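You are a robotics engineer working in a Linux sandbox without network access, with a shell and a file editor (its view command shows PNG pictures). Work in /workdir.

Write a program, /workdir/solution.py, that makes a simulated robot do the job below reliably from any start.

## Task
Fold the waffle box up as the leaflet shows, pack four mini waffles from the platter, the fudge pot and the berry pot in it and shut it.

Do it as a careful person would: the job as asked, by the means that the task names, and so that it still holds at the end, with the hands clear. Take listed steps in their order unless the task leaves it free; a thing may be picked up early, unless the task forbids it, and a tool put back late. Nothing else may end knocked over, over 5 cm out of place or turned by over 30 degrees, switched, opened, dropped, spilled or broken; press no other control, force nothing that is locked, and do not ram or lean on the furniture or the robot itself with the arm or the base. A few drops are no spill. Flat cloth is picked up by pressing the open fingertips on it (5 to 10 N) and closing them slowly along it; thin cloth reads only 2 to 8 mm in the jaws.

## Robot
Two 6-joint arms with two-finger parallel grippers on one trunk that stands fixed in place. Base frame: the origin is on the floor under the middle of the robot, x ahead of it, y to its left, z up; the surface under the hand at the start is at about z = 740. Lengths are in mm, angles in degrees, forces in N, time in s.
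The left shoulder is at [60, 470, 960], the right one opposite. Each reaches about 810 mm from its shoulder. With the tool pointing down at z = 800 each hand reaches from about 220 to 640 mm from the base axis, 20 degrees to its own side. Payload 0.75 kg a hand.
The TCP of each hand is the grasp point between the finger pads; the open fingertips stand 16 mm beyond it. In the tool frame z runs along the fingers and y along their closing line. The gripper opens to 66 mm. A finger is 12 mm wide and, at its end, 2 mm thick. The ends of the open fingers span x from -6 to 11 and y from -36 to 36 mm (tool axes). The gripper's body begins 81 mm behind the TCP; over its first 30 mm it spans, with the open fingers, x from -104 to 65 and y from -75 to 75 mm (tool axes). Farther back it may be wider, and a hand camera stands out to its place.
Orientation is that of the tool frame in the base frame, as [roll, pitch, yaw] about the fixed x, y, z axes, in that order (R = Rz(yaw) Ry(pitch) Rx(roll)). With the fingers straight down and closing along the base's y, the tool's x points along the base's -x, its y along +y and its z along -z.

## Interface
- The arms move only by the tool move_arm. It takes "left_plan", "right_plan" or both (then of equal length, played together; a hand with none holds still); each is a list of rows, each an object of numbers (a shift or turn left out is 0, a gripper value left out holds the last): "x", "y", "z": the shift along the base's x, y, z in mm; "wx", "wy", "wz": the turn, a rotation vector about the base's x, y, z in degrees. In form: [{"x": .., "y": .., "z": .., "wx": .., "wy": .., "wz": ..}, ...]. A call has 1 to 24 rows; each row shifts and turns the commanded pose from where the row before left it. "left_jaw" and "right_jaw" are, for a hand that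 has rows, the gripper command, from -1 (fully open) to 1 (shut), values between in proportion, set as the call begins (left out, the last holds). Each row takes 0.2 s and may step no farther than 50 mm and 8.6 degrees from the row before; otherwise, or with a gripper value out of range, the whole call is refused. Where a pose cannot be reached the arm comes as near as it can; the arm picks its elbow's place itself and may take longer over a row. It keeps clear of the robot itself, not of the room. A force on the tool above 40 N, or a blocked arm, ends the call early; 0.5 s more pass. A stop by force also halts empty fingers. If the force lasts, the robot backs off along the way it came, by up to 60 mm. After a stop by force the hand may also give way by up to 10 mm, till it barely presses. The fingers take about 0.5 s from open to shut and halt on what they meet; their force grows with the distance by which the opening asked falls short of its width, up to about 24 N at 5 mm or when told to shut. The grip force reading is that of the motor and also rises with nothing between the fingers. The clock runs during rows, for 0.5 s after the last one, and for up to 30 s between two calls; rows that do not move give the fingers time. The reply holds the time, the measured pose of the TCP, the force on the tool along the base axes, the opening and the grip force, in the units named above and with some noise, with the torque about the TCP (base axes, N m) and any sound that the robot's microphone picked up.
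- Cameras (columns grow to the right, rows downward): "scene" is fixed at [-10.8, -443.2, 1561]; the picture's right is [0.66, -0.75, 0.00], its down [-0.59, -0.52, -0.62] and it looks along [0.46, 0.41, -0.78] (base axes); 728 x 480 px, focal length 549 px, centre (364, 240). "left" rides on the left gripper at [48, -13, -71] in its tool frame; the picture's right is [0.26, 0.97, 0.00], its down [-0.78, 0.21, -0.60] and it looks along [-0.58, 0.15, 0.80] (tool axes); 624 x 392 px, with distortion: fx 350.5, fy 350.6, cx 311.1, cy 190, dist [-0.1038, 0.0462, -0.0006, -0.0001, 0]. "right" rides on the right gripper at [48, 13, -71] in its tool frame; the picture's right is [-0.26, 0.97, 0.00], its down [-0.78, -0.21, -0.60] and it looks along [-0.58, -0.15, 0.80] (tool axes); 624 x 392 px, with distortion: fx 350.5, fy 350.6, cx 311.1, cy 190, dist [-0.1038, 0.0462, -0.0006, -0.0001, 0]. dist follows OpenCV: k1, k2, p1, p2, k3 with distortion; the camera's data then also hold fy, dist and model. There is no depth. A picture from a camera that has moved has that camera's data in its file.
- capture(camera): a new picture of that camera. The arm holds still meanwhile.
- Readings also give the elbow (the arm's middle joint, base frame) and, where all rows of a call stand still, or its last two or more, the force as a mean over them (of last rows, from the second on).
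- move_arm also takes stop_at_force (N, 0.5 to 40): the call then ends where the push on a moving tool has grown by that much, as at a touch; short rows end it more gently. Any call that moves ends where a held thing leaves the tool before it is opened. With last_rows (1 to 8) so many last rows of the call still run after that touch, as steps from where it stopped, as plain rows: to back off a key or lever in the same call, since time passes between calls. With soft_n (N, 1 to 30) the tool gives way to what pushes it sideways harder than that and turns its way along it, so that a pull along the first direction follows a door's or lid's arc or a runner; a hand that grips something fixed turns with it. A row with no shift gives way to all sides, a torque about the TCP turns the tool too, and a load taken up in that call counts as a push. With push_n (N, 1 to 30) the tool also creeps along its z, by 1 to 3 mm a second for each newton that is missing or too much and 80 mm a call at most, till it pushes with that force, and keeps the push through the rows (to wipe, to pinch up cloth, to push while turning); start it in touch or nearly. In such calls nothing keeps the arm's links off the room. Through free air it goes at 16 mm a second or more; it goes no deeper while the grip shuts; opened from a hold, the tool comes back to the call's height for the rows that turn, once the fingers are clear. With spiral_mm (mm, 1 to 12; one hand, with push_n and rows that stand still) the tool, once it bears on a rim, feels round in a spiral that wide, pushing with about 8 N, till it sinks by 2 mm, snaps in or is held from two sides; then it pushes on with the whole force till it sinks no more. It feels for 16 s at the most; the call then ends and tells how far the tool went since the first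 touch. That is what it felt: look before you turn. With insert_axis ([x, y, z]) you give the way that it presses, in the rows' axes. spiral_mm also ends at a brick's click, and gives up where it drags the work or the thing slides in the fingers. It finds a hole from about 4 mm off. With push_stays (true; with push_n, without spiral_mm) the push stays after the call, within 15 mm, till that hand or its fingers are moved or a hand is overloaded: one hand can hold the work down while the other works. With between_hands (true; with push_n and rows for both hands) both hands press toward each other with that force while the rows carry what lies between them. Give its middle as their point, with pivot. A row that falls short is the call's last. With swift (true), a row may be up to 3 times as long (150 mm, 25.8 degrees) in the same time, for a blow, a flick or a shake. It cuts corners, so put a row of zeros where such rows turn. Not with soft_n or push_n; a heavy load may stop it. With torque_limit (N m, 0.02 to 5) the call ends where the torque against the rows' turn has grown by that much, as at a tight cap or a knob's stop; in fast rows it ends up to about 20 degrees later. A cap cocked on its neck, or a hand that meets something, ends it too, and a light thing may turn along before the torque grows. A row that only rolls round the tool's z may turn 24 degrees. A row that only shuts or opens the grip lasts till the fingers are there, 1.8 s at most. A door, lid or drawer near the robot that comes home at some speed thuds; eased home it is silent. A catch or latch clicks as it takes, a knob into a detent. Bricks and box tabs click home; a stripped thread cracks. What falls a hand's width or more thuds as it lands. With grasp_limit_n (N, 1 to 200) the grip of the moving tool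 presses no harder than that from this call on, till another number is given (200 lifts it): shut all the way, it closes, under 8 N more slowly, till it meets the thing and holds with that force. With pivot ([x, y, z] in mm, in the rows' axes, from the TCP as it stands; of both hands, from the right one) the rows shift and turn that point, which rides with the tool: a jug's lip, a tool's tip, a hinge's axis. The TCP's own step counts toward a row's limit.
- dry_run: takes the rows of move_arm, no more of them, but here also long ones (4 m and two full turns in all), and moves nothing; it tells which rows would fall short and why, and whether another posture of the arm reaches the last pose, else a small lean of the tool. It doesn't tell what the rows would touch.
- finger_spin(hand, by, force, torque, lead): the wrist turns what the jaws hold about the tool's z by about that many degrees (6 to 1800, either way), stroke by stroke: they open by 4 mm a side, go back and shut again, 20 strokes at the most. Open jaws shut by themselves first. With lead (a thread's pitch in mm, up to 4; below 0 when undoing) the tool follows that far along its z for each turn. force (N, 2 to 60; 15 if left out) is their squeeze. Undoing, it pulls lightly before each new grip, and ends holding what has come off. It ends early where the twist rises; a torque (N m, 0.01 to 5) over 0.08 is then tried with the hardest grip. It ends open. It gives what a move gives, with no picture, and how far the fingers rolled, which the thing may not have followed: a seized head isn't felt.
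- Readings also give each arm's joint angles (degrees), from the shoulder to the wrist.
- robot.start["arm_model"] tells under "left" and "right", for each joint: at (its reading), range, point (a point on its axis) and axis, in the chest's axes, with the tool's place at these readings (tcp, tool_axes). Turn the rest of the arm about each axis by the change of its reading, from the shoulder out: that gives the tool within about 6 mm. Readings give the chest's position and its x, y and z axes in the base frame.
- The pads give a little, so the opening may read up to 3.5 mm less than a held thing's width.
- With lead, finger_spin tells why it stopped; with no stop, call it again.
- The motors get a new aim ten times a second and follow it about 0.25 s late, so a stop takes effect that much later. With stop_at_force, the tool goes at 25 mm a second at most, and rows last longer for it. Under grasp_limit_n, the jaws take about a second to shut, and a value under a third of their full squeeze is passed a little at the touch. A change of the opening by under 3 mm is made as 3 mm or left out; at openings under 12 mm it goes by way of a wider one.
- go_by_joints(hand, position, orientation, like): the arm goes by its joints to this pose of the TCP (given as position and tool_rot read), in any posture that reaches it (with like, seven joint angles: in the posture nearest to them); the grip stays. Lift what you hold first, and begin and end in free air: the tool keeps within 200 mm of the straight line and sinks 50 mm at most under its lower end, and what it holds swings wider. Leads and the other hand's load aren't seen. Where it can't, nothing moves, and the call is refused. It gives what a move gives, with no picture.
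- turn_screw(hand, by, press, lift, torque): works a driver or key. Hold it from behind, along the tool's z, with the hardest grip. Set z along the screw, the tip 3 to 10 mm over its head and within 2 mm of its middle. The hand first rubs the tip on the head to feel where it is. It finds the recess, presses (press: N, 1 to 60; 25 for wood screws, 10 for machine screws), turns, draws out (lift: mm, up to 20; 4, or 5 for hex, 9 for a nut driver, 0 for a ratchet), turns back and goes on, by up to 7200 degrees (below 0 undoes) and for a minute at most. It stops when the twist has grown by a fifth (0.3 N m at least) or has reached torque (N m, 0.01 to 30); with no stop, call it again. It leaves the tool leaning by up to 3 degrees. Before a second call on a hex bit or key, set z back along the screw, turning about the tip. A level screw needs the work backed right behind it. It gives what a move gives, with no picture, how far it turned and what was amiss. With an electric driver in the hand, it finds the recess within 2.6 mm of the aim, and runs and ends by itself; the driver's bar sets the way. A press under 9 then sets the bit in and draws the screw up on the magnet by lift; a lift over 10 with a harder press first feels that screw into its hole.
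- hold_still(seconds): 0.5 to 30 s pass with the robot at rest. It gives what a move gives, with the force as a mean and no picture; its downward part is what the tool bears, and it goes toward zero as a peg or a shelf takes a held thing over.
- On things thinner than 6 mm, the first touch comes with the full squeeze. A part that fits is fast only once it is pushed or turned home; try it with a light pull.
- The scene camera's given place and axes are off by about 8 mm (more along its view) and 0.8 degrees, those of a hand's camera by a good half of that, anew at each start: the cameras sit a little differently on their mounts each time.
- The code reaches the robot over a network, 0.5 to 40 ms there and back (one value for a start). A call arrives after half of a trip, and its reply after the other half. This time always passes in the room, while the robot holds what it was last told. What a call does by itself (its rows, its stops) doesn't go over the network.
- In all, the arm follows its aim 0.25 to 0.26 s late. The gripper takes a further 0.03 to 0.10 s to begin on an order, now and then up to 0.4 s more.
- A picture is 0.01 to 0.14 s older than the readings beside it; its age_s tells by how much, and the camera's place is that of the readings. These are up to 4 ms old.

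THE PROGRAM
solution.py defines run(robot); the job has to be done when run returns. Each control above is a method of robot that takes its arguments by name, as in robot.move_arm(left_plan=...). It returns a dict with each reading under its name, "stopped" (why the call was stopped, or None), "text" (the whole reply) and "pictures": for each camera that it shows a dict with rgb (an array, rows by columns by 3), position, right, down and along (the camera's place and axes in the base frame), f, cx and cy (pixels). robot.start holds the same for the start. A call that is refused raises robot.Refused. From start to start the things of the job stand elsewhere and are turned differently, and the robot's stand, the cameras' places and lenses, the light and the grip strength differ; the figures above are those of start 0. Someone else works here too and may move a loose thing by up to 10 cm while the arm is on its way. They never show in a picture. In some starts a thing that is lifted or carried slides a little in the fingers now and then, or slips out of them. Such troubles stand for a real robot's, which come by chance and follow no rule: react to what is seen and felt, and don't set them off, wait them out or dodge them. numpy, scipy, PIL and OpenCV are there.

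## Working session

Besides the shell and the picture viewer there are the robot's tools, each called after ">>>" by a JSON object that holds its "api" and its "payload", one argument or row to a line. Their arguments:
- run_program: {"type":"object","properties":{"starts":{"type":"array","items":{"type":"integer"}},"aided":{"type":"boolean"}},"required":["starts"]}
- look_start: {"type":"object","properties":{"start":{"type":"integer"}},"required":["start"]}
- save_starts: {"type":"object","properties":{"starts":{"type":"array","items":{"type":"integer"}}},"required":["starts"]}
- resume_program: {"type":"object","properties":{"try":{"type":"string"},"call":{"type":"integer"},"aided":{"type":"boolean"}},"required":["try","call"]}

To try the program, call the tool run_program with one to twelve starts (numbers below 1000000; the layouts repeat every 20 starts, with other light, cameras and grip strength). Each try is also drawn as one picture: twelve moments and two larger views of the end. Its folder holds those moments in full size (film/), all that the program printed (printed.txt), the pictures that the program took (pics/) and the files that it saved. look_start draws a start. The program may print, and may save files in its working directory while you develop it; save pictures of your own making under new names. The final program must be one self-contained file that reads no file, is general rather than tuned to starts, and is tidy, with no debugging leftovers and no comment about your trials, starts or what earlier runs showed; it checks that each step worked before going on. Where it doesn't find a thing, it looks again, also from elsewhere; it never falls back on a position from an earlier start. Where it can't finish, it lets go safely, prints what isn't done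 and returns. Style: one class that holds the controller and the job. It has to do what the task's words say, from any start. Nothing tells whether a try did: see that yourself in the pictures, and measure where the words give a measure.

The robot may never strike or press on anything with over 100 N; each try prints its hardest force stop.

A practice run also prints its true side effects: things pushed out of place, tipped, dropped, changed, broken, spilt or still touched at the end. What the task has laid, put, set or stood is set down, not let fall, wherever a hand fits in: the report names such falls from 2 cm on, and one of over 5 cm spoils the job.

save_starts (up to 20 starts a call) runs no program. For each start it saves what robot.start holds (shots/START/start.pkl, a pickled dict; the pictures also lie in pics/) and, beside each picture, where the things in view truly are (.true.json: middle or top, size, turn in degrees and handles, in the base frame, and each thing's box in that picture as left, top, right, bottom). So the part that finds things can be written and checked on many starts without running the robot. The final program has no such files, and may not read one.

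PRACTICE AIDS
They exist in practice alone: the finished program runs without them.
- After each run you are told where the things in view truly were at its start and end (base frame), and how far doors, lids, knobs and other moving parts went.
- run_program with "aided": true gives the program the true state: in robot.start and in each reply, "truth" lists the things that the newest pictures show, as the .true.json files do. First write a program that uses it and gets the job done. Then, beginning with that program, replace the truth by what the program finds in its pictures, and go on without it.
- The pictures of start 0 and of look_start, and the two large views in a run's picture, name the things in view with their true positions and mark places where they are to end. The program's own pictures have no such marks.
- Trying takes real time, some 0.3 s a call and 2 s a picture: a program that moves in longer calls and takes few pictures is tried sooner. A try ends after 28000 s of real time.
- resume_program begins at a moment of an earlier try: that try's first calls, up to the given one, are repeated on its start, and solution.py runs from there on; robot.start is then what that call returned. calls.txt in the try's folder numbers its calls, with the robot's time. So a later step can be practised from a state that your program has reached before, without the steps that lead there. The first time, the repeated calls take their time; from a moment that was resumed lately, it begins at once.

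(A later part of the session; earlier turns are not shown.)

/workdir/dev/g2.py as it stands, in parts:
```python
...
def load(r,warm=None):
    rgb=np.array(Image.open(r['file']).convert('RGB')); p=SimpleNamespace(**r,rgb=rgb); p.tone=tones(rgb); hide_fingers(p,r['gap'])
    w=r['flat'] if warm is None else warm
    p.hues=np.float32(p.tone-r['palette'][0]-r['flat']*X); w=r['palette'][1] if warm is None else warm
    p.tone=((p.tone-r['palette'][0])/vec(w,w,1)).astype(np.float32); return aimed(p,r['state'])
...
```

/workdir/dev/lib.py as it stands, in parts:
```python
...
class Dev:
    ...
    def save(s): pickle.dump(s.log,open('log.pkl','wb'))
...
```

View /tmp/m.png

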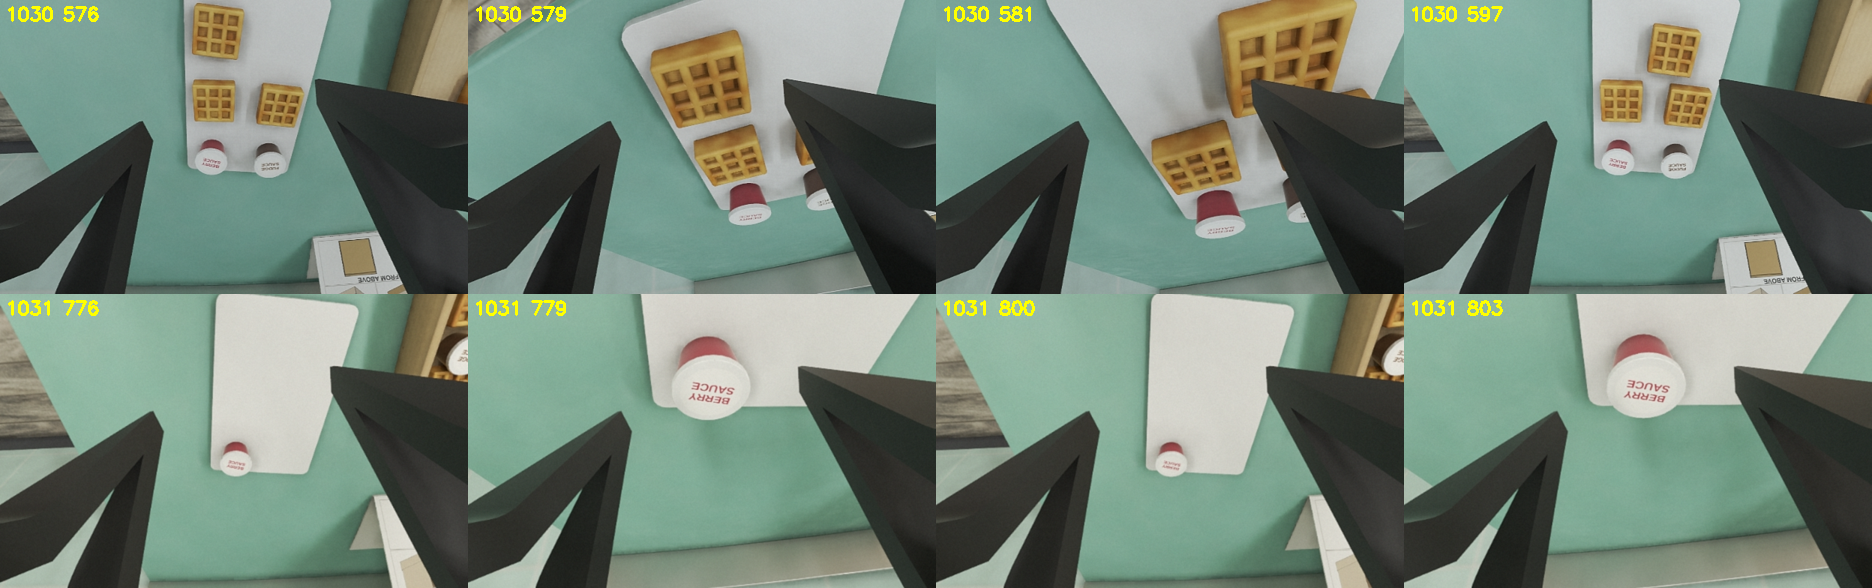

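>>> {"api": "run_program", "payload": {
  "starts": [1036,1037,1038,1039,1040,1041,1042,1043]
}}

```text
start 1036: the program ran to its end; ended at 1525 s after 861 calls; force stops 0; side effects: none; picture: runs/129_start1036/film.png
truly, at the start (base frame, mm): waffle box middle [414.0, 75.0, 741.0], turned -21.0 degrees; mini waffle middle [528.0, -243.0, 758.0], turned -101.0 degrees; waffle box inside top [415.0, 76.0, 743.0], turned -21.0 degrees; mini waffle middle [443.0, -230.0, 758.0], turned -97.0 degrees; mini waffle middle [431.0, -313.0, 758.0], turned -102.0 degrees; mini waffle middle [516.0, -326.0, 758.0], turned -96.0 degrees; fudge pot middle [613.0, -256.0, 764.0], turned -90.0 degrees; berry pot middle [601.0, -339.0, 764.0], turned -110.0 degrees; waffle box front wall middle [370.0, -39.0, 741.0], turned to -0.0 degrees (shut 90.0, open 0.0); waffle box left front ear middle [261.0, 3.0, 741.0], turned to -0.0 degrees (shut 90.0, open 0.0); waffle box wall top middle [359.0, -66.0, 741.0], turned to -0.0 degrees (shut 90.0, open 0.0); waffle box left side middle [305.0, 117.0, 741.0], turned to 0.0 degrees (shut 90.0, open 0.0); waffle box inner wall middle [349.0, -93.0, 741.0], turned to 0.0 degrees (shut 90.0, open 0.0); waffle box right front ear middle [479.0, -82.0, 741.0], turned to -0.0 degrees (shut 90.0, open 0.0); waffle box right side middle [523.0, 32.0, 741.0], turned to 0.0 degrees (shut 90.0, open 0.0); platter middle [521.0, -285.0, 744.0], turned -99.0 degrees
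truly, at the end (base frame, mm): waffle box middle [362.0, -31.0, 741.0], turned 4.0 degrees; platter middle [521.0, -285.0, 744.0], turned -99.0 degrees; waffle box wall top middle [368.0, -124.0, 793.0], turned to 89.9 degrees (shut 90.0, open 0.0); waffle box front wall middle [368.0, -128.0, 767.0], turned to 89.4 degrees (shut 90.0, open 0.0); waffle box inner wall middle [367.0, -120.0, 767.0], turned to 89.3 degrees (shut 90.0, open 0.0); waffle box lid flap middle [367.0, -116.0, 771.0], turned to 87.1 degrees (shut 90.0, open 0.0); waffle box back wall middle [355.0, 67.0, 767.0], turned to 87.5 degrees (shut 90.0, open 0.0); waffle box lid middle [361.0, -24.0, 792.0], turned to 92.6 degrees (shut 90.0, open 0.0); waffle box left side middle [270.0, -37.0, 767.0], turned to 89.9 degrees (shut 90.0, open 0.0); waffle box left lid wing middle [274.0, -33.0, 772.0], turned to 89.6 degrees (shut 90.0, open 0.0)
truly, parts that move: waffle box front wall turns from 90 (shut) to 0 (open) degrees: -0 at the start, -0.2 to 90.7 on the way, 89.4 at the end; waffle box left front ear turns from 90 (shut) to 0 (open) degrees: -0 at the start, -17.7 to 146.7 on the way, 89.6 at the end; waffle box wall top turns from 90 (shut) to 0 (open) degrees: -0 at the start, -0 to 98.7 on the way, 89.9 at the end; waffle box left side turns from 90 (shut) to 0 (open) degrees: 0 at the start, 0 to 143.9 on the way, 89.9 at the end; waffle box inner wall turns from 90 (shut) to 0 (open) degrees: 0 at the start, -1.3 to 103.1 on the way, 89.3 at the end; waffle box right front ear turns from 90 (shut) to 0 (open) degrees: -0 at the start, -19.7 to 147.1 on the way, 89.6 at the end; waffle box right side turns from 90 (shut) to 0 (open) degrees: 0 at the start, 0 to 144.7 on the way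, 89.9 at the end; waffle box left lid wing turns from 90 (shut) to 0 (open) degrees: 0 at the start, 0 to 151.1 on the way, 89.6 at the end
The box is folded, packed and shut.

start 1037: the program ran to its end; ended at 1588 s after 872 calls; force stops 0; side effects: none; picture: runs/129_start1037/film.png
truly, at the start (base frame, mm): waffle box middle [410.0, 70.0, 741.0], turned 1.0 degrees; mini waffle middle [436.0, -335.0, 758.0], turned -104.0 degrees; waffle box inside top [410.0, 72.0, 743.0], turned 1.0 degrees; mini waffle middle [379.0, -229.0, 758.0], turned -105.0 degrees; mini waffle middle [461.0, -254.0, 758.0], turned -109.0 degrees; mini waffle middle [354.0, -309.0, 758.0], turned -110.0 degrees; fudge pot middle [543.0, -280.0, 764.0], turned -98.0 degrees; berry pot middle [518.0, -360.0, 764.0], turned -118.0 degrees; platter middle [448.0, -294.0, 744.0], turned -107.0 degrees; waffle box left front ear middle [295.0, -55.0, 741.0], turned to -0.0 degrees (shut 90.0, open 0.0); waffle box left side middle [293.0, 68.0, 741.0], turned to 0.0 degrees (shut 90.0, open 0.0); waffle box front wall middle [412.0, -52.0, 741.0], turned to -0.0 degrees (shut 90.0, open 0.0); waffle box wall top middle [413.0, -81.0, 741.0], turned to -0.0 degrees (shut 90.0, open 0.0); waffle box inner wall middle [413.0, -110.0, 741.0], turned to 0.0 degrees (shut 90.0, open 0.0); waffle box left back ear middle [291.0, 189.0, 741.0], turned to 0.0 degrees (shut 90.0, open 0.0); waffle box back wall middle [407.0, 192.0, 741.0], turned to -0.0 degrees (shut 90.0, open 0.0)
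truly, at the end (base frame, mm): waffle box middle [363.0, -30.0, 741.0], turned 5.0 degrees; platter middle [448.0, -294.0, 744.0], turned -107.0 degrees; waffle box wall top middle [371.0, -123.0, 793.0], turned to 89.7 degrees (shut 90.0, open 0.0); waffle box front wall middle [371.0, -127.0, 767.0], turned to 89.4 degrees (shut 90.0, open 0.0); waffle box inner wall middle [370.0, -120.0, 767.0], turned to 89.5 degrees (shut 90.0, open 0.0); waffle box lid flap middle [370.0, -115.0, 771.0], turned to 87.1 degrees (shut 90.0, open 0.0); waffle box back wall middle [355.0, 67.0, 767.0], turned to 87.5 degrees (shut 90.0, open 0.0); waffle box lid middle [363.0, -23.0, 792.0], turned to 92.5 degrees (shut 90.0, open 0.0); waffle box left side middle [272.0, -37.0, 767.0], turned to 90.1 degrees (shut 90.0, open 0.0); waffle box left lid wing middle [276.0, -33.0, 772.0], turned to 89.6 degrees (shut 90.0, open 0.0)
truly, parts that move: waffle box left front ear turns from 90 (shut) to 0 (open) degrees: -0 at the start, -17.7 to 147 on the way, 89.6 at the end; waffle box left side turns from 90 (shut) to 0 (open) degrees: 0 at the start, 0 to 143.9 on the way, 90.1 at the end; waffle box front wall turns from 90 (shut) to 0 (open) degrees: -0 at the start, -0.2 to 90.6 on the way, 89.4 at the end; waffle box wall top turns from 90 (shut) to 0 (open) degrees: -0 at the start, -0 to 98.1 on the way, 89.7 at the end; waffle box inner wall turns from 90 (shut) to 0 (open) degrees: 0 at the start, -1.2 to 103.4 on the way, 89.5 at the end; waffle box left back ear turns from 90 (shut) to 0 (open) degrees: 0 at the start, -18 to 147.1 on the way, 90 at the end; waffle box back wall turns from 90 (shut) to 0 (open) degrees: -0 at the start, -0.7 to 90.5 on the way, 87.5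 at the end; waffle box lid flap turns from 90 (shut) to 0 (open) degrees: 0 at the start, -24.5 to 113.3 on the way, 87.1 at the end
The box is folded, packed and shut.

start 1038: the program ran to its end; ended at 1525 s after 847 calls; force stops 0; side effects: none; picture: runs/129_start1038/film.png
truly, at the start (base frame, mm): waffle box middle [483.0, 41.0, 741.0], turned -2.0 degrees; mini waffle middle [468.0, -339.0, 758.0], turned -79.0 degrees; waffle box inside top [483.0, 43.0, 743.0], turned -2.0 degrees; mini waffle middle [455.0, -256.0, 758.0], turned -84.0 degrees; mini waffle middle [370.0, -268.0, 758.0], turned -80.0 degrees; mini waffle middle [383.0, -351.0, 758.0], turned -85.0 degrees; fudge pot middle [541.0, -243.0, 764.0], turned -73.0 degrees; berry pot middle [553.0, -326.0, 764.0], turned -93.0 degrees; platter middle [461.0, -297.0, 744.0], turned -82.0 degrees; waffle box left side middle [366.0, 45.0, 741.0], turned to 0.0 degrees (shut 90.0, open 0.0); waffle box left front ear middle [362.0, -78.0, 741.0], turned to -0.0 degrees (shut 90.0, open 0.0); waffle box inner wall middle [478.0, -138.0, 741.0], turned to 0.0 degrees (shut 90.0, open 0.0); waffle box left back ear middle [369.0, 166.0, 741.0], turned to 0.0 degrees (shut 90.0, open 0.0); waffle box wall top middle [479.0, -110.0, 741.0], turned to -0.0 degrees (shut 90.0, open 0.0); waffle box front wall middle [479.0, -81.0, 741.0], turned to -0.0 degrees (shut 90.0, open 0.0); waffle box back wall middle [486.0, 163.0, 741.0], turned to -0.0 degrees (shut 90.0, open 0.0)
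truly, at the end (base frame, mm): waffle box middle [366.0, -27.0, 741.0], turned 4.0 degrees; platter middle [461.0, -297.0, 744.0], turned -82.0 degrees; waffle box wall top middle [372.0, -120.0, 793.0], turned to 90.1 degrees (shut 90.0, open 0.0); waffle box front wall middle [372.0, -123.0, 767.0], turned to 89.4 degrees (shut 90.0, open 0.0); waffle box inner wall middle [372.0, -116.0, 767.0], turned to 89.1 degrees (shut 90.0, open 0.0); waffle box back wall middle [359.0, 71.0, 767.0], turned to 87.5 degrees (shut 90.0, open 0.0); waffle box lid middle [365.0, -19.0, 792.0], turned to 92.6 degrees (shut 90.0, open 0.0); waffle box left side middle [274.0, -33.0, 767.0], turned to 90.0 degrees (shut 90.0, open 0.0); waffle box left lid wing middle [279.0, -29.0, 772.0], turned to 89.4 degrees (shut 90.0, open 0.0)
truly, parts that move: waffle box left side turns from 90 (shut) to 0 (open) degrees: 0 at the start, 0 to 143.9 on the way, 90 at the end; waffle box left front ear turns from 90 (shut) to 0 (open) degrees: -0 at the start, -17.7 to 146.7 on the way, 89.6 at the end; waffle box inner wall turns from 90 (shut) to 0 (open) degrees: 0 at the start, -1.4 to 108.3 on the way, 89.1 at the end; waffle box left back ear turns from 90 (shut) to 0 (open) degrees: 0 at the start, -18 to 146.9 on the way, 90 at the end; waffle box wall top turns from 90 (shut) to 0 (open) degrees: -0 at the start, -0 to 98.4 on the way, 90.1 at the end; waffle box front wall turns from 90 (shut) to 0 (open) degrees: -0 at the start, -0.2 to 90.6 on the way, 89.4 at the end; waffle box back wall turns from 90 (shut) to 0 (open) degrees: -0 at the start, -0.7 to 90.5 on the way, 87.5 at the end; waffle box left lid wing turns from 90 (shut) to 0 (open) degrees: 0 at the start, -2.5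 to 150.5 on the way, 89.4 at the end
The box is folded, packed and shut.

start 1039: the program ran to its end; ended at 1539 s after 882 calls; force stops 0; side effects: none; picture: runs/129_start1039/film.png
truly, at the start (base frame, mm): waffle box middle [451.0, 22.0, 741.0], turned -5.0 degrees; mini waffle middle [465.0, -320.0, 758.0], turned -80.0 degrees; waffle box inside top [451.0, 23.0, 743.0], turned -5.0 degrees; mini waffle middle [379.0, -331.0, 758.0], turned -86.0 degrees; mini waffle middle [455.0, -237.0, 758.0], turned -85.0 degrees; mini waffle middle [369.0, -247.0, 758.0], turned -81.0 degrees; fudge pot middle [540.0, -227.0, 764.0], turned -74.0 degrees; berry pot middle [550.0, -310.0, 764.0], turned -94.0 degrees; waffle box left side middle [334.0, 31.0, 741.0], turned to 0.0 degrees (shut 90.0, open 0.0); waffle box left front ear middle [325.0, -91.0, 741.0], turned to -0.0 degrees (shut 90.0, open 0.0); platter middle [459.0, -279.0, 744.0], turned -83.0 degrees; waffle box left back ear middle [344.0, 153.0, 741.0], turned to 0.0 degrees (shut 90.0, open 0.0); waffle box front wall middle [441.0, -100.0, 741.0], turned to -0.0 degrees (shut 90.0, open 0.0); waffle box wall top middle [439.0, -129.0, 741.0], turned to -0.0 degrees (shut 90.0, open 0.0); waffle box inner wall middle [437.0, -157.0, 741.0], turned to 0.0 degrees (shut 90.0, open 0.0); waffle box back wall middle [461.0, 144.0, 741.0], turned to -0.0 degrees (shut 90.0, open 0.0)
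truly, at the end (base frame, mm): waffle box middle [369.0, -32.0, 741.0], turned 3.0 degrees; platter middle [459.0, -279.0, 744.0], turned -83.0 degrees; waffle box wall top middle [373.0, -125.0, 793.0], turned to 89.7 degrees (shut 90.0, open 0.0); waffle box front wall middle [373.0, -128.0, 767.0], turned to 89.4 degrees (shut 90.0, open 0.0); waffle box inner wall middle [373.0, -121.0, 767.0], turned to 89.5 degrees (shut 90.0, open 0.0); waffle box lid flap middle [373.0, -117.0, 771.0], turned to 87.1 degrees (shut 90.0, open 0.0); waffle box back wall middle [364.0, 66.0, 767.0], turned to 87.5 degrees (shut 90.0, open 0.0); waffle box lid middle [369.0, -24.0, 792.0], turned to 92.6 degrees (shut 90.0, open 0.0); waffle box left side middle [278.0, -36.0, 767.0], turned to 90.2 degrees (shut 90.0, open 0.0); waffle box left lid wing middle [282.0, -32.0, 772.0], turned to 89.4 degrees (shut 90.0, open 0.0)
truly, parts that move: waffle box left side turns from 90 (shut) to 0 (open) degrees: 0 at the start, 0 to 144.6 on the way, 90.2 at the end; waffle box left front ear turns from 90 (shut) to 0 (open) degrees: -0 at the start, -19.5 to 147.2 on the way, 89.6 at the end; waffle box left back ear turns from 90 (shut) to 0 (open) degrees: 0 at the start, -19.8 to 147 on the way, 90 at the end; waffle box front wall turns from 90 (shut) to 0 (open) degrees: -0 at the start, -0.2 to 90.7 on the way, 89.4 at the end; waffle box wall top turns from 90 (shut) to 0 (open) degrees: -0 at the start, -0 to 98.9 on the way, 89.7 at the end; waffle box inner wall turns from 90 (shut) to 0 (open) degrees: 0 at the start, -1.3 to 109.3 on the way, 89.5 at the end; waffle box back wall turns from 90 (shut) to 0 (open) degrees: -0 at the start, -0.7 to 90.5 on the way, 87.5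 at the end; waffle box left lid wing turns from 90 (shut) to 0 (open) degrees: 0 at the start, -3.2 to 150.5 on the way, 89.4 at the end
While trying to pack a pot: the pot is no longer where it was.
The box is folded, packed and shut.

start 1040: the program ran to its end; ended at 1538 s after 873 calls; force stops 0; side effects: none; picture: runs/129_start1040/film.png
truly, at the start (base frame, mm): waffle box middle [478.0, 57.0, 741.0], turned 1.0 degrees; mini waffle middle [482.0, -252.0, 758.0], turned -79.0 degrees; waffle box inside top [478.0, 59.0, 743.0], turned 1.0 degrees; mini waffle middle [417.0, -353.0, 758.0], turned -80.0 degrees; mini waffle middle [501.0, -334.0, 758.0], turned -74.0 degrees; mini waffle middle [398.0, -272.0, 758.0], turned -75.0 degrees; fudge pot middle [566.0, -233.0, 764.0], turned -68.0 degrees; berry pot middle [585.0, -315.0, 764.0], turned -88.0 degrees; waffle box left side middle [361.0, 55.0, 741.0], turned to 0.0 degrees (shut 90.0, open 0.0); waffle box left front ear middle [363.0, -67.0, 741.0], turned to -0.0 degrees (shut 90.0, open 0.0); platter middle [490.0, -293.0, 744.0], turned -77.0 degrees; waffle box left back ear middle [359.0, 177.0, 741.0], turned to 0.0 degrees (shut 90.0, open 0.0); waffle box front wall middle [480.0, -65.0, 741.0], turned to -0.0 degrees (shut 90.0, open 0.0); waffle box wall top middle [480.0, -94.0, 741.0], turned to -0.0 degrees (shut 90.0, open 0.0); waffle box back wall middle [476.0, 179.0, 741.0], turned to -0.0 degrees (shut 90.0, open 0.0); waffle box inner wall middle [481.0, -123.0, 741.0], turned to 0.0 degrees (shut 90.0, open 0.0)
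truly, at the end (base frame, mm): waffle box middle [365.0, -33.0, 741.0], turned 4.0 degrees; platter middle [490.0, -293.0, 744.0], turned -77.0 degrees; waffle box wall top middle [371.0, -126.0, 793.0], turned to 86.3 degrees (shut 90.0, open 0.0); waffle box front wall middle [372.0, -130.0, 767.0], turned to 89.5 degrees (shut 90.0, open 0.0); waffle box inner wall middle [371.0, -123.0, 768.0], turned to 92.9 degrees (shut 90.0, open 0.0); waffle box back wall middle [358.0, 64.0, 767.0], turned to 87.6 degrees (shut 90.0, open 0.0); waffle box lid middle [365.0, -26.0, 791.0], turned to 93.2 degrees (shut 90.0, open 0.0); waffle box left side middle [274.0, -39.0, 767.0], turned to 89.7 degrees (shut 90.0, open 0.0); waffle box left lid wing middle [278.0, -35.0, 771.0], turned to 89.3 degrees (shut 90.0, open 0.0)
truly, parts that move: waffle box left side turns from 90 (shut) to 0 (open) degrees: 0 at the start, -0.1 to 143.7 on the way, 89.7 at the end; waffle box left front ear turns from 90 (shut) to 0 (open) degrees: -0 at the start, -17.1 to 146.6 on the way, 89.6 at the end; waffle box left back ear turns from 90 (shut) to 0 (open) degrees: 0 at the start, -17.4 to 146.8 on the way, 90 at the end; waffle box front wall turns from 90 (shut) to 0 (open) degrees: -0 at the start, -0.2 to 90.7 on the way, 89.5 at the end; waffle box wall top turns from 90 (shut) to 0 (open) degrees: -0 at the start, -0 to 98.8 on the way, 86.3 at the end; waffle box back wall turns from 90 (shut) to 0 (open) degrees: -0 at the start, -1 to 90.5 on the way, 87.6 at the end; waffle box inner wall turns from 90 (shut) to 0 (open) degrees: 0 at the start, -1.3 to 102.8 on the way, 92.9 at the end; waffle box left lid wing turns from 90 (shut) to 0 (open) degrees: 0 at the start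, -1.2 to 150.3 on the way, 89.3 at the end
While trying to pack a waffle: a finger meets something beside the waffle.
The box is folded, packed and shut.

start 1041: the program ran to its end; ended at 1548 s after 886 calls; force stops 0; side effects: none; picture: runs/129_start1041/film.png
truly, at the start (base frame, mm): waffle box middle [486.0, 53.0, 741.0], turned -7.0 degrees; mini waffle middle [416.0, -368.0, 758.0], turned -79.0 degrees; waffle box inside top [486.0, 55.0, 743.0], turned -7.0 degrees; mini waffle middle [479.0, -266.0, 758.0], turned -78.0 degrees; mini waffle middle [499.0, -348.0, 758.0], turned -73.0 degrees; mini waffle middle [395.0, -287.0, 758.0], turned -74.0 degrees; fudge pot middle [562.0, -245.0, 764.0], turned -67.0 degrees; berry pot middle [582.0, -327.0, 764.0], turned -87.0 degrees; waffle box left front ear middle [355.0, -55.0, 741.0], turned to -0.0 degrees (shut 90.0, open 0.0); waffle box left side middle [369.0, 66.0, 741.0], turned to 0.0 degrees (shut 90.0, open 0.0); waffle box front wall middle [472.0, -69.0, 741.0], turned to -0.0 degrees (shut 90.0, open 0.0); waffle box wall top middle [468.0, -97.0, 741.0], turned to -0.0 degrees (shut 90.0, open 0.0); waffle box left back ear middle [383.0, 187.0, 741.0], turned to 0.0 degrees (shut 90.0, open 0.0); waffle box inner wall middle [465.0, -126.0, 741.0], turned to 0.0 degrees (shut 90.0, open 0.0); platter middle [488.0, -307.0, 744.0], turned -76.0 degrees; waffle box back wall middle [500.0, 174.0, 741.0], turned to -0.0 degrees (shut 90.0, open 0.0)
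truly, at the end (base frame, mm): waffle box middle [370.0, -26.0, 741.0], turned 4.0 degrees; platter middle [488.0, -307.0, 744.0], turned -76.0 degrees; waffle box wall top middle [376.0, -119.0, 793.0], turned to 88.5 degrees (shut 90.0, open 0.0); waffle box front wall middle [376.0, -122.0, 767.0], turned to 89.5 degrees (shut 90.0, open 0.0); waffle box inner wall middle [376.0, -115.0, 768.0], turned to 91.2 degrees (shut 90.0, open 0.0); waffle box back wall middle [363.0, 72.0, 767.0], turned to 87.6 degrees (shut 90.0, open 0.0); waffle box lid middle [369.0, -19.0, 789.0], turned to 94.4 degrees (shut 90.0, open 0.0); waffle box left side middle [279.0, -32.0, 767.0], turned to 90.4 degrees (shut 90.0, open 0.0); waffle box left lid wing middle [282.0, -27.0, 769.0], turned to 89.7 degrees (shut 90.0, open 0.0)
truly, parts that move: waffle box left front ear turns from 90 (shut) to 0 (open) degrees: -0 at the start, -17.8 to 146.6 on the way, 89.6 at the end; waffle box left side turns from 90 (shut) to 0 (open) degrees: 0 at the start, 0 to 143.9 on the way, 90.4 at the end; waffle box front wall turns from 90 (shut) to 0 (open) degrees: -0 at the start, -0.2 to 90.7 on the way, 89.5 at the end; waffle box wall top turns from 90 (shut) to 0 (open) degrees: -0 at the start, -0 to 98.1 on the way, 88.5 at the end; waffle box left back ear turns from 90 (shut) to 0 (open) degrees: 0 at the start, -18.1 to 146.4 on the way, 90 at the end; waffle box inner wall turns from 90 (shut) to 0 (open) degrees: 0 at the start, -1.4 to 108.4 on the way, 91.2 at the end; waffle box back wall turns from 90 (shut) to 0 (open) degrees: -0 at the start, -0.7 to 90.5 on the way, 87.6 at the end; waffle box left lid wing turns from 90 (shut) to 0 (open) degrees: 0 at the start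, -1.1 to 151 on the way, 89.7 at the end
While trying to pack a pot: the pot is no longer where it was.
The box is folded, packed and shut.

start 1042: the program ran to its end; ended at 1543 s after 867 calls; force stops 0; side effects: none; picture: runs/129_start1042/film.png
truly, at the start (base frame, mm): waffle box middle [441.0, 104.0, 741.0], turned -8.0 degrees; mini waffle middle [466.0, -248.0, 758.0], turned -94.0 degrees; waffle box inside top [441.0, 106.0, 743.0], turned -8.0 degrees; mini waffle middle [378.0, -329.0, 758.0], turned -95.0 degrees; mini waffle middle [464.0, -332.0, 758.0], turned -89.0 degrees; mini waffle middle [381.0, -245.0, 758.0], turned -90.0 degrees; fudge pot middle [552.0, -251.0, 764.0], turned -83.0 degrees; berry pot middle [550.0, -335.0, 764.0], turned -103.0 degrees; waffle box left front ear middle [307.0, 0.0, 741.0], turned to -0.0 degrees (shut 90.0, open 0.0); waffle box front wall middle [423.0, -17.0, 741.0], turned to -0.0 degrees (shut 90.0, open 0.0); waffle box left side middle [325.0, 121.0, 741.0], turned to 0.0 degrees (shut 90.0, open 0.0); waffle box wall top middle [419.0, -45.0, 741.0], turned to -0.0 degrees (shut 90.0, open 0.0); platter middle [464.0, -290.0, 744.0], turned -92.0 degrees; waffle box inner wall middle [415.0, -74.0, 741.0], turned to 0.0 degrees (shut 90.0, open 0.0); waffle box right front ear middle [539.0, -34.0, 741.0], turned to -0.0 degrees (shut 90.0, open 0.0); waffle box right side middle [557.0, 87.0, 741.0], turned to 0.0 degrees (shut 90.0, open 0.0)
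truly, at the end (base frame, mm): waffle box middle [371.0, -29.0, 741.0], turned 4.0 degrees; platter middle [464.0, -290.0, 744.0], turned -92.0 degrees; waffle box wall top middle [378.0, -122.0, 793.0], turned to 85.5 degrees (shut 90.0, open 0.0); waffle box front wall middle [378.0, -125.0, 767.0], turned to 89.5 degrees (shut 90.0, open 0.0); waffle box inner wall middle [378.0, -118.0, 768.0], turned to 93.6 degrees (shut 90.0, open 0.0); waffle box back wall middle [364.0, 69.0, 767.0], turned to 87.6 degrees (shut 90.0, open 0.0); waffle box lid middle [371.0, -22.0, 791.0], turned to 93.3 degrees (shut 90.0, open 0.0); waffle box left side middle [280.0, -35.0, 767.0], turned to 90.2 degrees (shut 90.0, open 0.0); waffle box left lid wing middle [284.0, -31.0, 771.0], turned to 89.6 degrees (shut 90.0, open 0.0)
truly, parts that move: waffle box left front ear turns from 90 (shut) to 0 (open) degrees: -0 at the start, -18.7 to 146.7 on the way, 89.6 at the end; waffle box front wall turns from 90 (shut) to 0 (open) degrees: -0 at the start, -0.3 to 90.5 on the way, 89.5 at the end; waffle box left side turns from 90 (shut) to 0 (open) degrees: 0 at the start, 0 to 144.3 on the way, 90.2 at the end; waffle box wall top turns from 90 (shut) to 0 (open) degrees: -0 at the start, -0 to 97.7 on the way, 85.5 at the end; waffle box inner wall turns from 90 (shut) to 0 (open) degrees: 0 at the start, -0.6 to 109 on the way, 93.6 at the end; waffle box right front ear turns from 90 (shut) to 0 (open) degrees: -0 at the start, -20.6 to 146.1 on the way, 89.6 at the end; waffle box right side turns from 90 (shut) to 0 (open) degrees: 0 at the start, 0 to 145 on the way, 89.8 at the end; waffle box left lid wing turns from 90 (shut) to 0 (open) degrees: 0 at the start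, -1.6 to 150.6 on the way, 89.6 at the end
The box is folded, packed and shut.

start 1043: the program ran to its end; ended at 1563 s after 889 calls; force stops 0; side effects: none; picture: runs/129_start1043/film.png
truly, at the start (base frame, mm): waffle box middle [473.0, 55.0, 741.0], turned -14.0 degrees; mini waffle middle [399.0, -221.0, 758.0], turned -96.0 degrees; waffle box inside top [473.0, 56.0, 743.0], turned -14.0 degrees; mini waffle middle [387.0, -305.0, 758.0], turned -101.0 degrees; mini waffle middle [472.0, -317.0, 758.0], turned -95.0 degrees; mini waffle middle [484.0, -234.0, 758.0], turned -100.0 degrees; fudge pot middle [569.0, -246.0, 764.0], turned -89.0 degrees; berry pot middle [557.0, -329.0, 764.0], turned -109.0 degrees; waffle box left front ear middle [329.0, -35.0, 741.0], turned to -0.0 degrees (shut 90.0, open 0.0); waffle box left side middle [359.0, 84.0, 741.0], turned to 0.0 degrees (shut 90.0, open 0.0); waffle box front wall middle [442.0, -64.0, 741.0], turned to -0.0 degrees (shut 90.0, open 0.0); waffle box wall top middle [435.0, -92.0, 741.0], turned to -0.0 degrees (shut 90.0, open 0.0); waffle box inner wall middle [428.0, -119.0, 741.0], turned to 0.0 degrees (shut 90.0, open 0.0); platter middle [477.0, -275.0, 744.0], turned -98.0 degrees; waffle box left back ear middle [389.0, 202.0, 741.0], turned to 0.0 degrees (shut 90.0, open 0.0); waffle box back wall middle [503.0, 173.0, 741.0], turned to -0.0 degrees (shut 90.0, open 0.0)
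truly, at the end (base frame, mm): waffle box middle [369.0, -32.0, 741.0], turned 4.0 degrees; platter middle [477.0, -275.0, 744.0], turned -98.0 degrees; waffle box wall top middle [375.0, -125.0, 793.0], turned to 87.6 degrees (shut 90.0, open 0.0); waffle box front wall middle [375.0, -129.0, 767.0], turned to 89.4 degrees (shut 90.0, open 0.0); waffle box inner wall middle [374.0, -121.0, 768.0], turned to 91.6 degrees (shut 90.0, open 0.0); waffle box back wall middle [362.0, 66.0, 767.0], turned to 87.6 degrees (shut 90.0, open 0.0); waffle box lid middle [368.0, -25.0, 791.0], turned to 93.3 degrees (shut 90.0, open 0.0); waffle box left side middle [277.0, -38.0, 767.0], turned to 90.0 degrees (shut 90.0, open 0.0); waffle box left lid wing middle [282.0, -33.0, 771.0], turned to 90.2 degrees (shut 90.0, open 0.0)
truly, parts that move: waffle box left front ear turns from 90 (shut) to 0 (open) degrees: -0 at the start, -19.9 to 145.8 on the way, 89.6 at the end; waffle box left side turns from 90 (shut) to 0 (open) degrees: 0 at the start, 0 to 144.8 on the way, 90 at the end; waffle box front wall turns from 90 (shut) to 0 (open) degrees: -0 at the start, -0.2 to 90.6 on the way, 89.4 at the end; waffle box wall top turns from 90 (shut) to 0 (open) degrees: -0 at the start, -0 to 98.4 on the way, 87.6 at the end; waffle box inner wall turns from 90 (shut) to 0 (open) degrees: 0 at the start, -1.3 to 109.1 on the way, 91.6 at the end; waffle box left back ear turns from 90 (shut) to 0 (open) degrees: 0 at the start, -20.3 to 147.1 on the way, 90 at the end; waffle box back wall turns from 90 (shut) to 0 (open) degrees: -0 at the start, -1.2 to 90.5 on the way, 87.6 at the end; waffle box left lid wing turns from 90 (shut) to 0 (open) degrees: 0 at the start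, -2.9 to 151.5 on the way, 90.2 at the end
The box is folded, packed and shut.
```

```bash
cd /workdir; cmp solution.py /tmp/solution_128.py && echo same; ls runs | tail -25; ls runs/129_start1036 runs/129_start1036/pics | head -60
```

```text
same
127_start145
127_start146
127_start147
127_start148
127_start149
128_start1024
128_start1025
128_start1026
128_start1027
128_start1028
128_start1029
128_start1030
128_start1031
128_start1032
128_start1033
128_start1034
128_start1035
129_start1036
129_start1037
129_start1038
129_start1039
129_start1040
129_start1041
129_start1042
129_start1043
runs/129_start1036:
calls.txt
film
film.png
pics
printed.txt
solution.py

runs/129_start1036/pics:
000_left.json
000_left.png
000_right.json
000_right.png
000_scene.json
000_scene.png
003_scene.json
003_scene.png
007_left.json
007_left.png
010_left.json
010_left.png
012_left.json
012_left.png
015_left.json
015_left.png
017_left.json
017_left.png
021_left.json
021_left.png
023_left.json
023_left.png
027_right.json
027_right.png
030_right.json
030_right.png
032_right.json
032_right.png
035_right.json
035_right.png
037_right.json
037_right.png
040_right.json
040_right.png
042_right.json
042_right.png
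048_scene.json
048_scene.png
059_scene.json
059_scene.png
060_left.json
060_left.png
063_scene.json
063_scene.png
074_scene.json
074_scene.png
075_left.json
075_left.png
077_scene.json
077_scene.png
078_left.json
```

```bash
cd /workdir; cat > /tmp/tile129.py <<'E'
import json,glob,numpy as np
from PIL import Image, ImageDraw
ims=[]
for s in range(1036,1044):
    best=None
    for j in sorted(glob.glob(f'runs/129_start{s}/pics/*_right.json')):
        d=json.load(open(j))
        p=d.get('position')
        if p is None: continue
        if abs(p[0]-295)<30 and abs(p[1]+8)<30 and 980<p[2]<1035:
            best=j
    print(s,best)
    if best:
        im=Image.open(best[:-5]+'.png').convert('RGB')
        ImageDraw.Draw(im).text((5,5),str(s),fill=(255,0,0))
        ims.append(im)
W,H=ims[0].size
out=Image.new('RGB',(W*3,H*3))
for i,im in enumerate(ims):
    out.paste(im,((i%3)*W,(i//3)*H))
out.save('/tmp/tile129.png')
E
python3 /tmp/tile129.py; for s in 1039 1040 1041; do echo == $s; cat runs/129_start$s/printed.txt | head -30; done
```

```text
1036 runs/129_start1036/pics/854_right.json
1037 runs/129_start1037/pics/867_right.json
1038 runs/129_start1038/pics/838_right.json
1039 runs/129_start1039/pics/872_right.json
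1040 runs/129_start1040/pics/865_right.json
1041 runs/129_start1041/pics/879_right.json
1042 runs/129_start1042/pics/863_right.json
1043 runs/129_start1043/pics/879_right.json
== 1039
While trying to pack a pot: the pot is no longer where it was.
The box is folded, packed and shut.
== 1040
While trying to pack a waffle: a finger meets something beside the waffle.
The box is folded, packed and shut.
== 1041
While trying to pack a pot: the pot is no longer where it was.
The box is folded, packed and shut.
```

View /tmp/tile129.png

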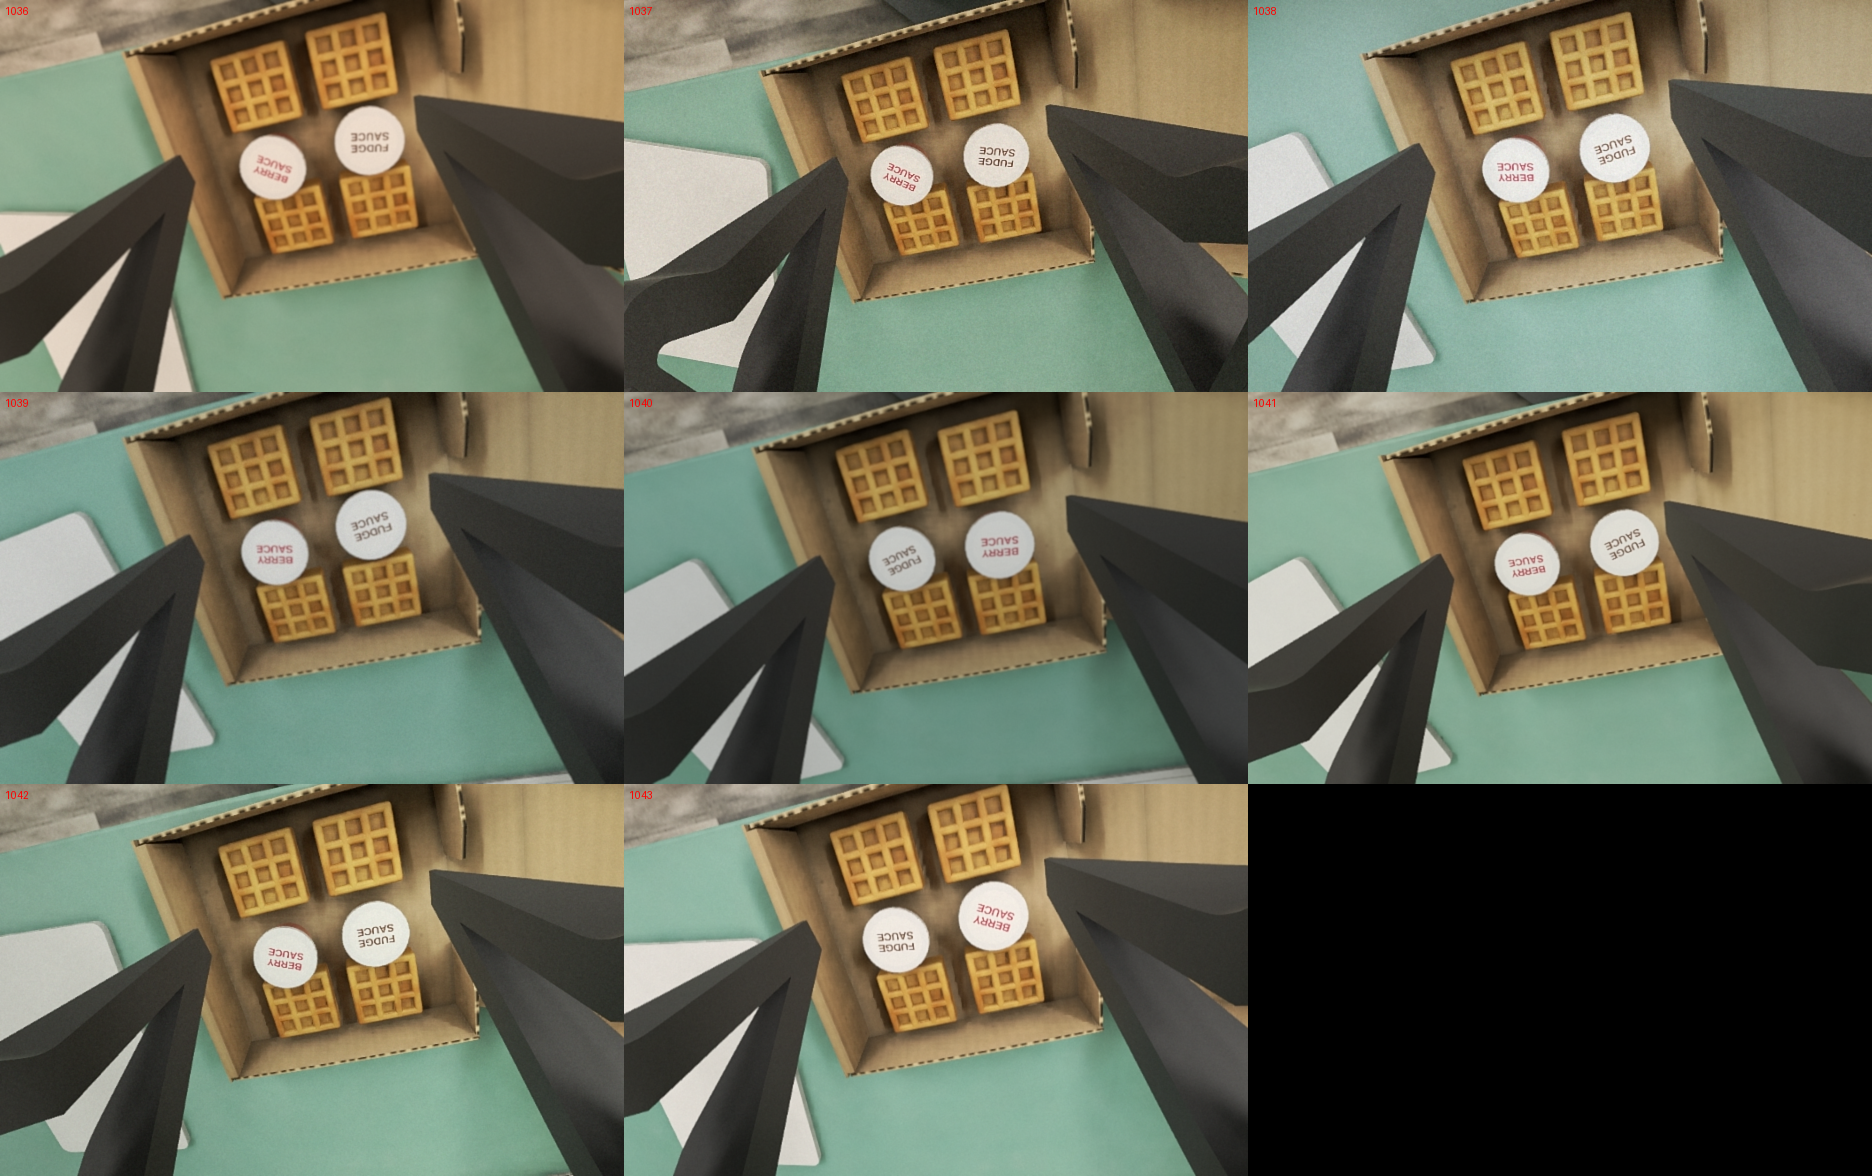

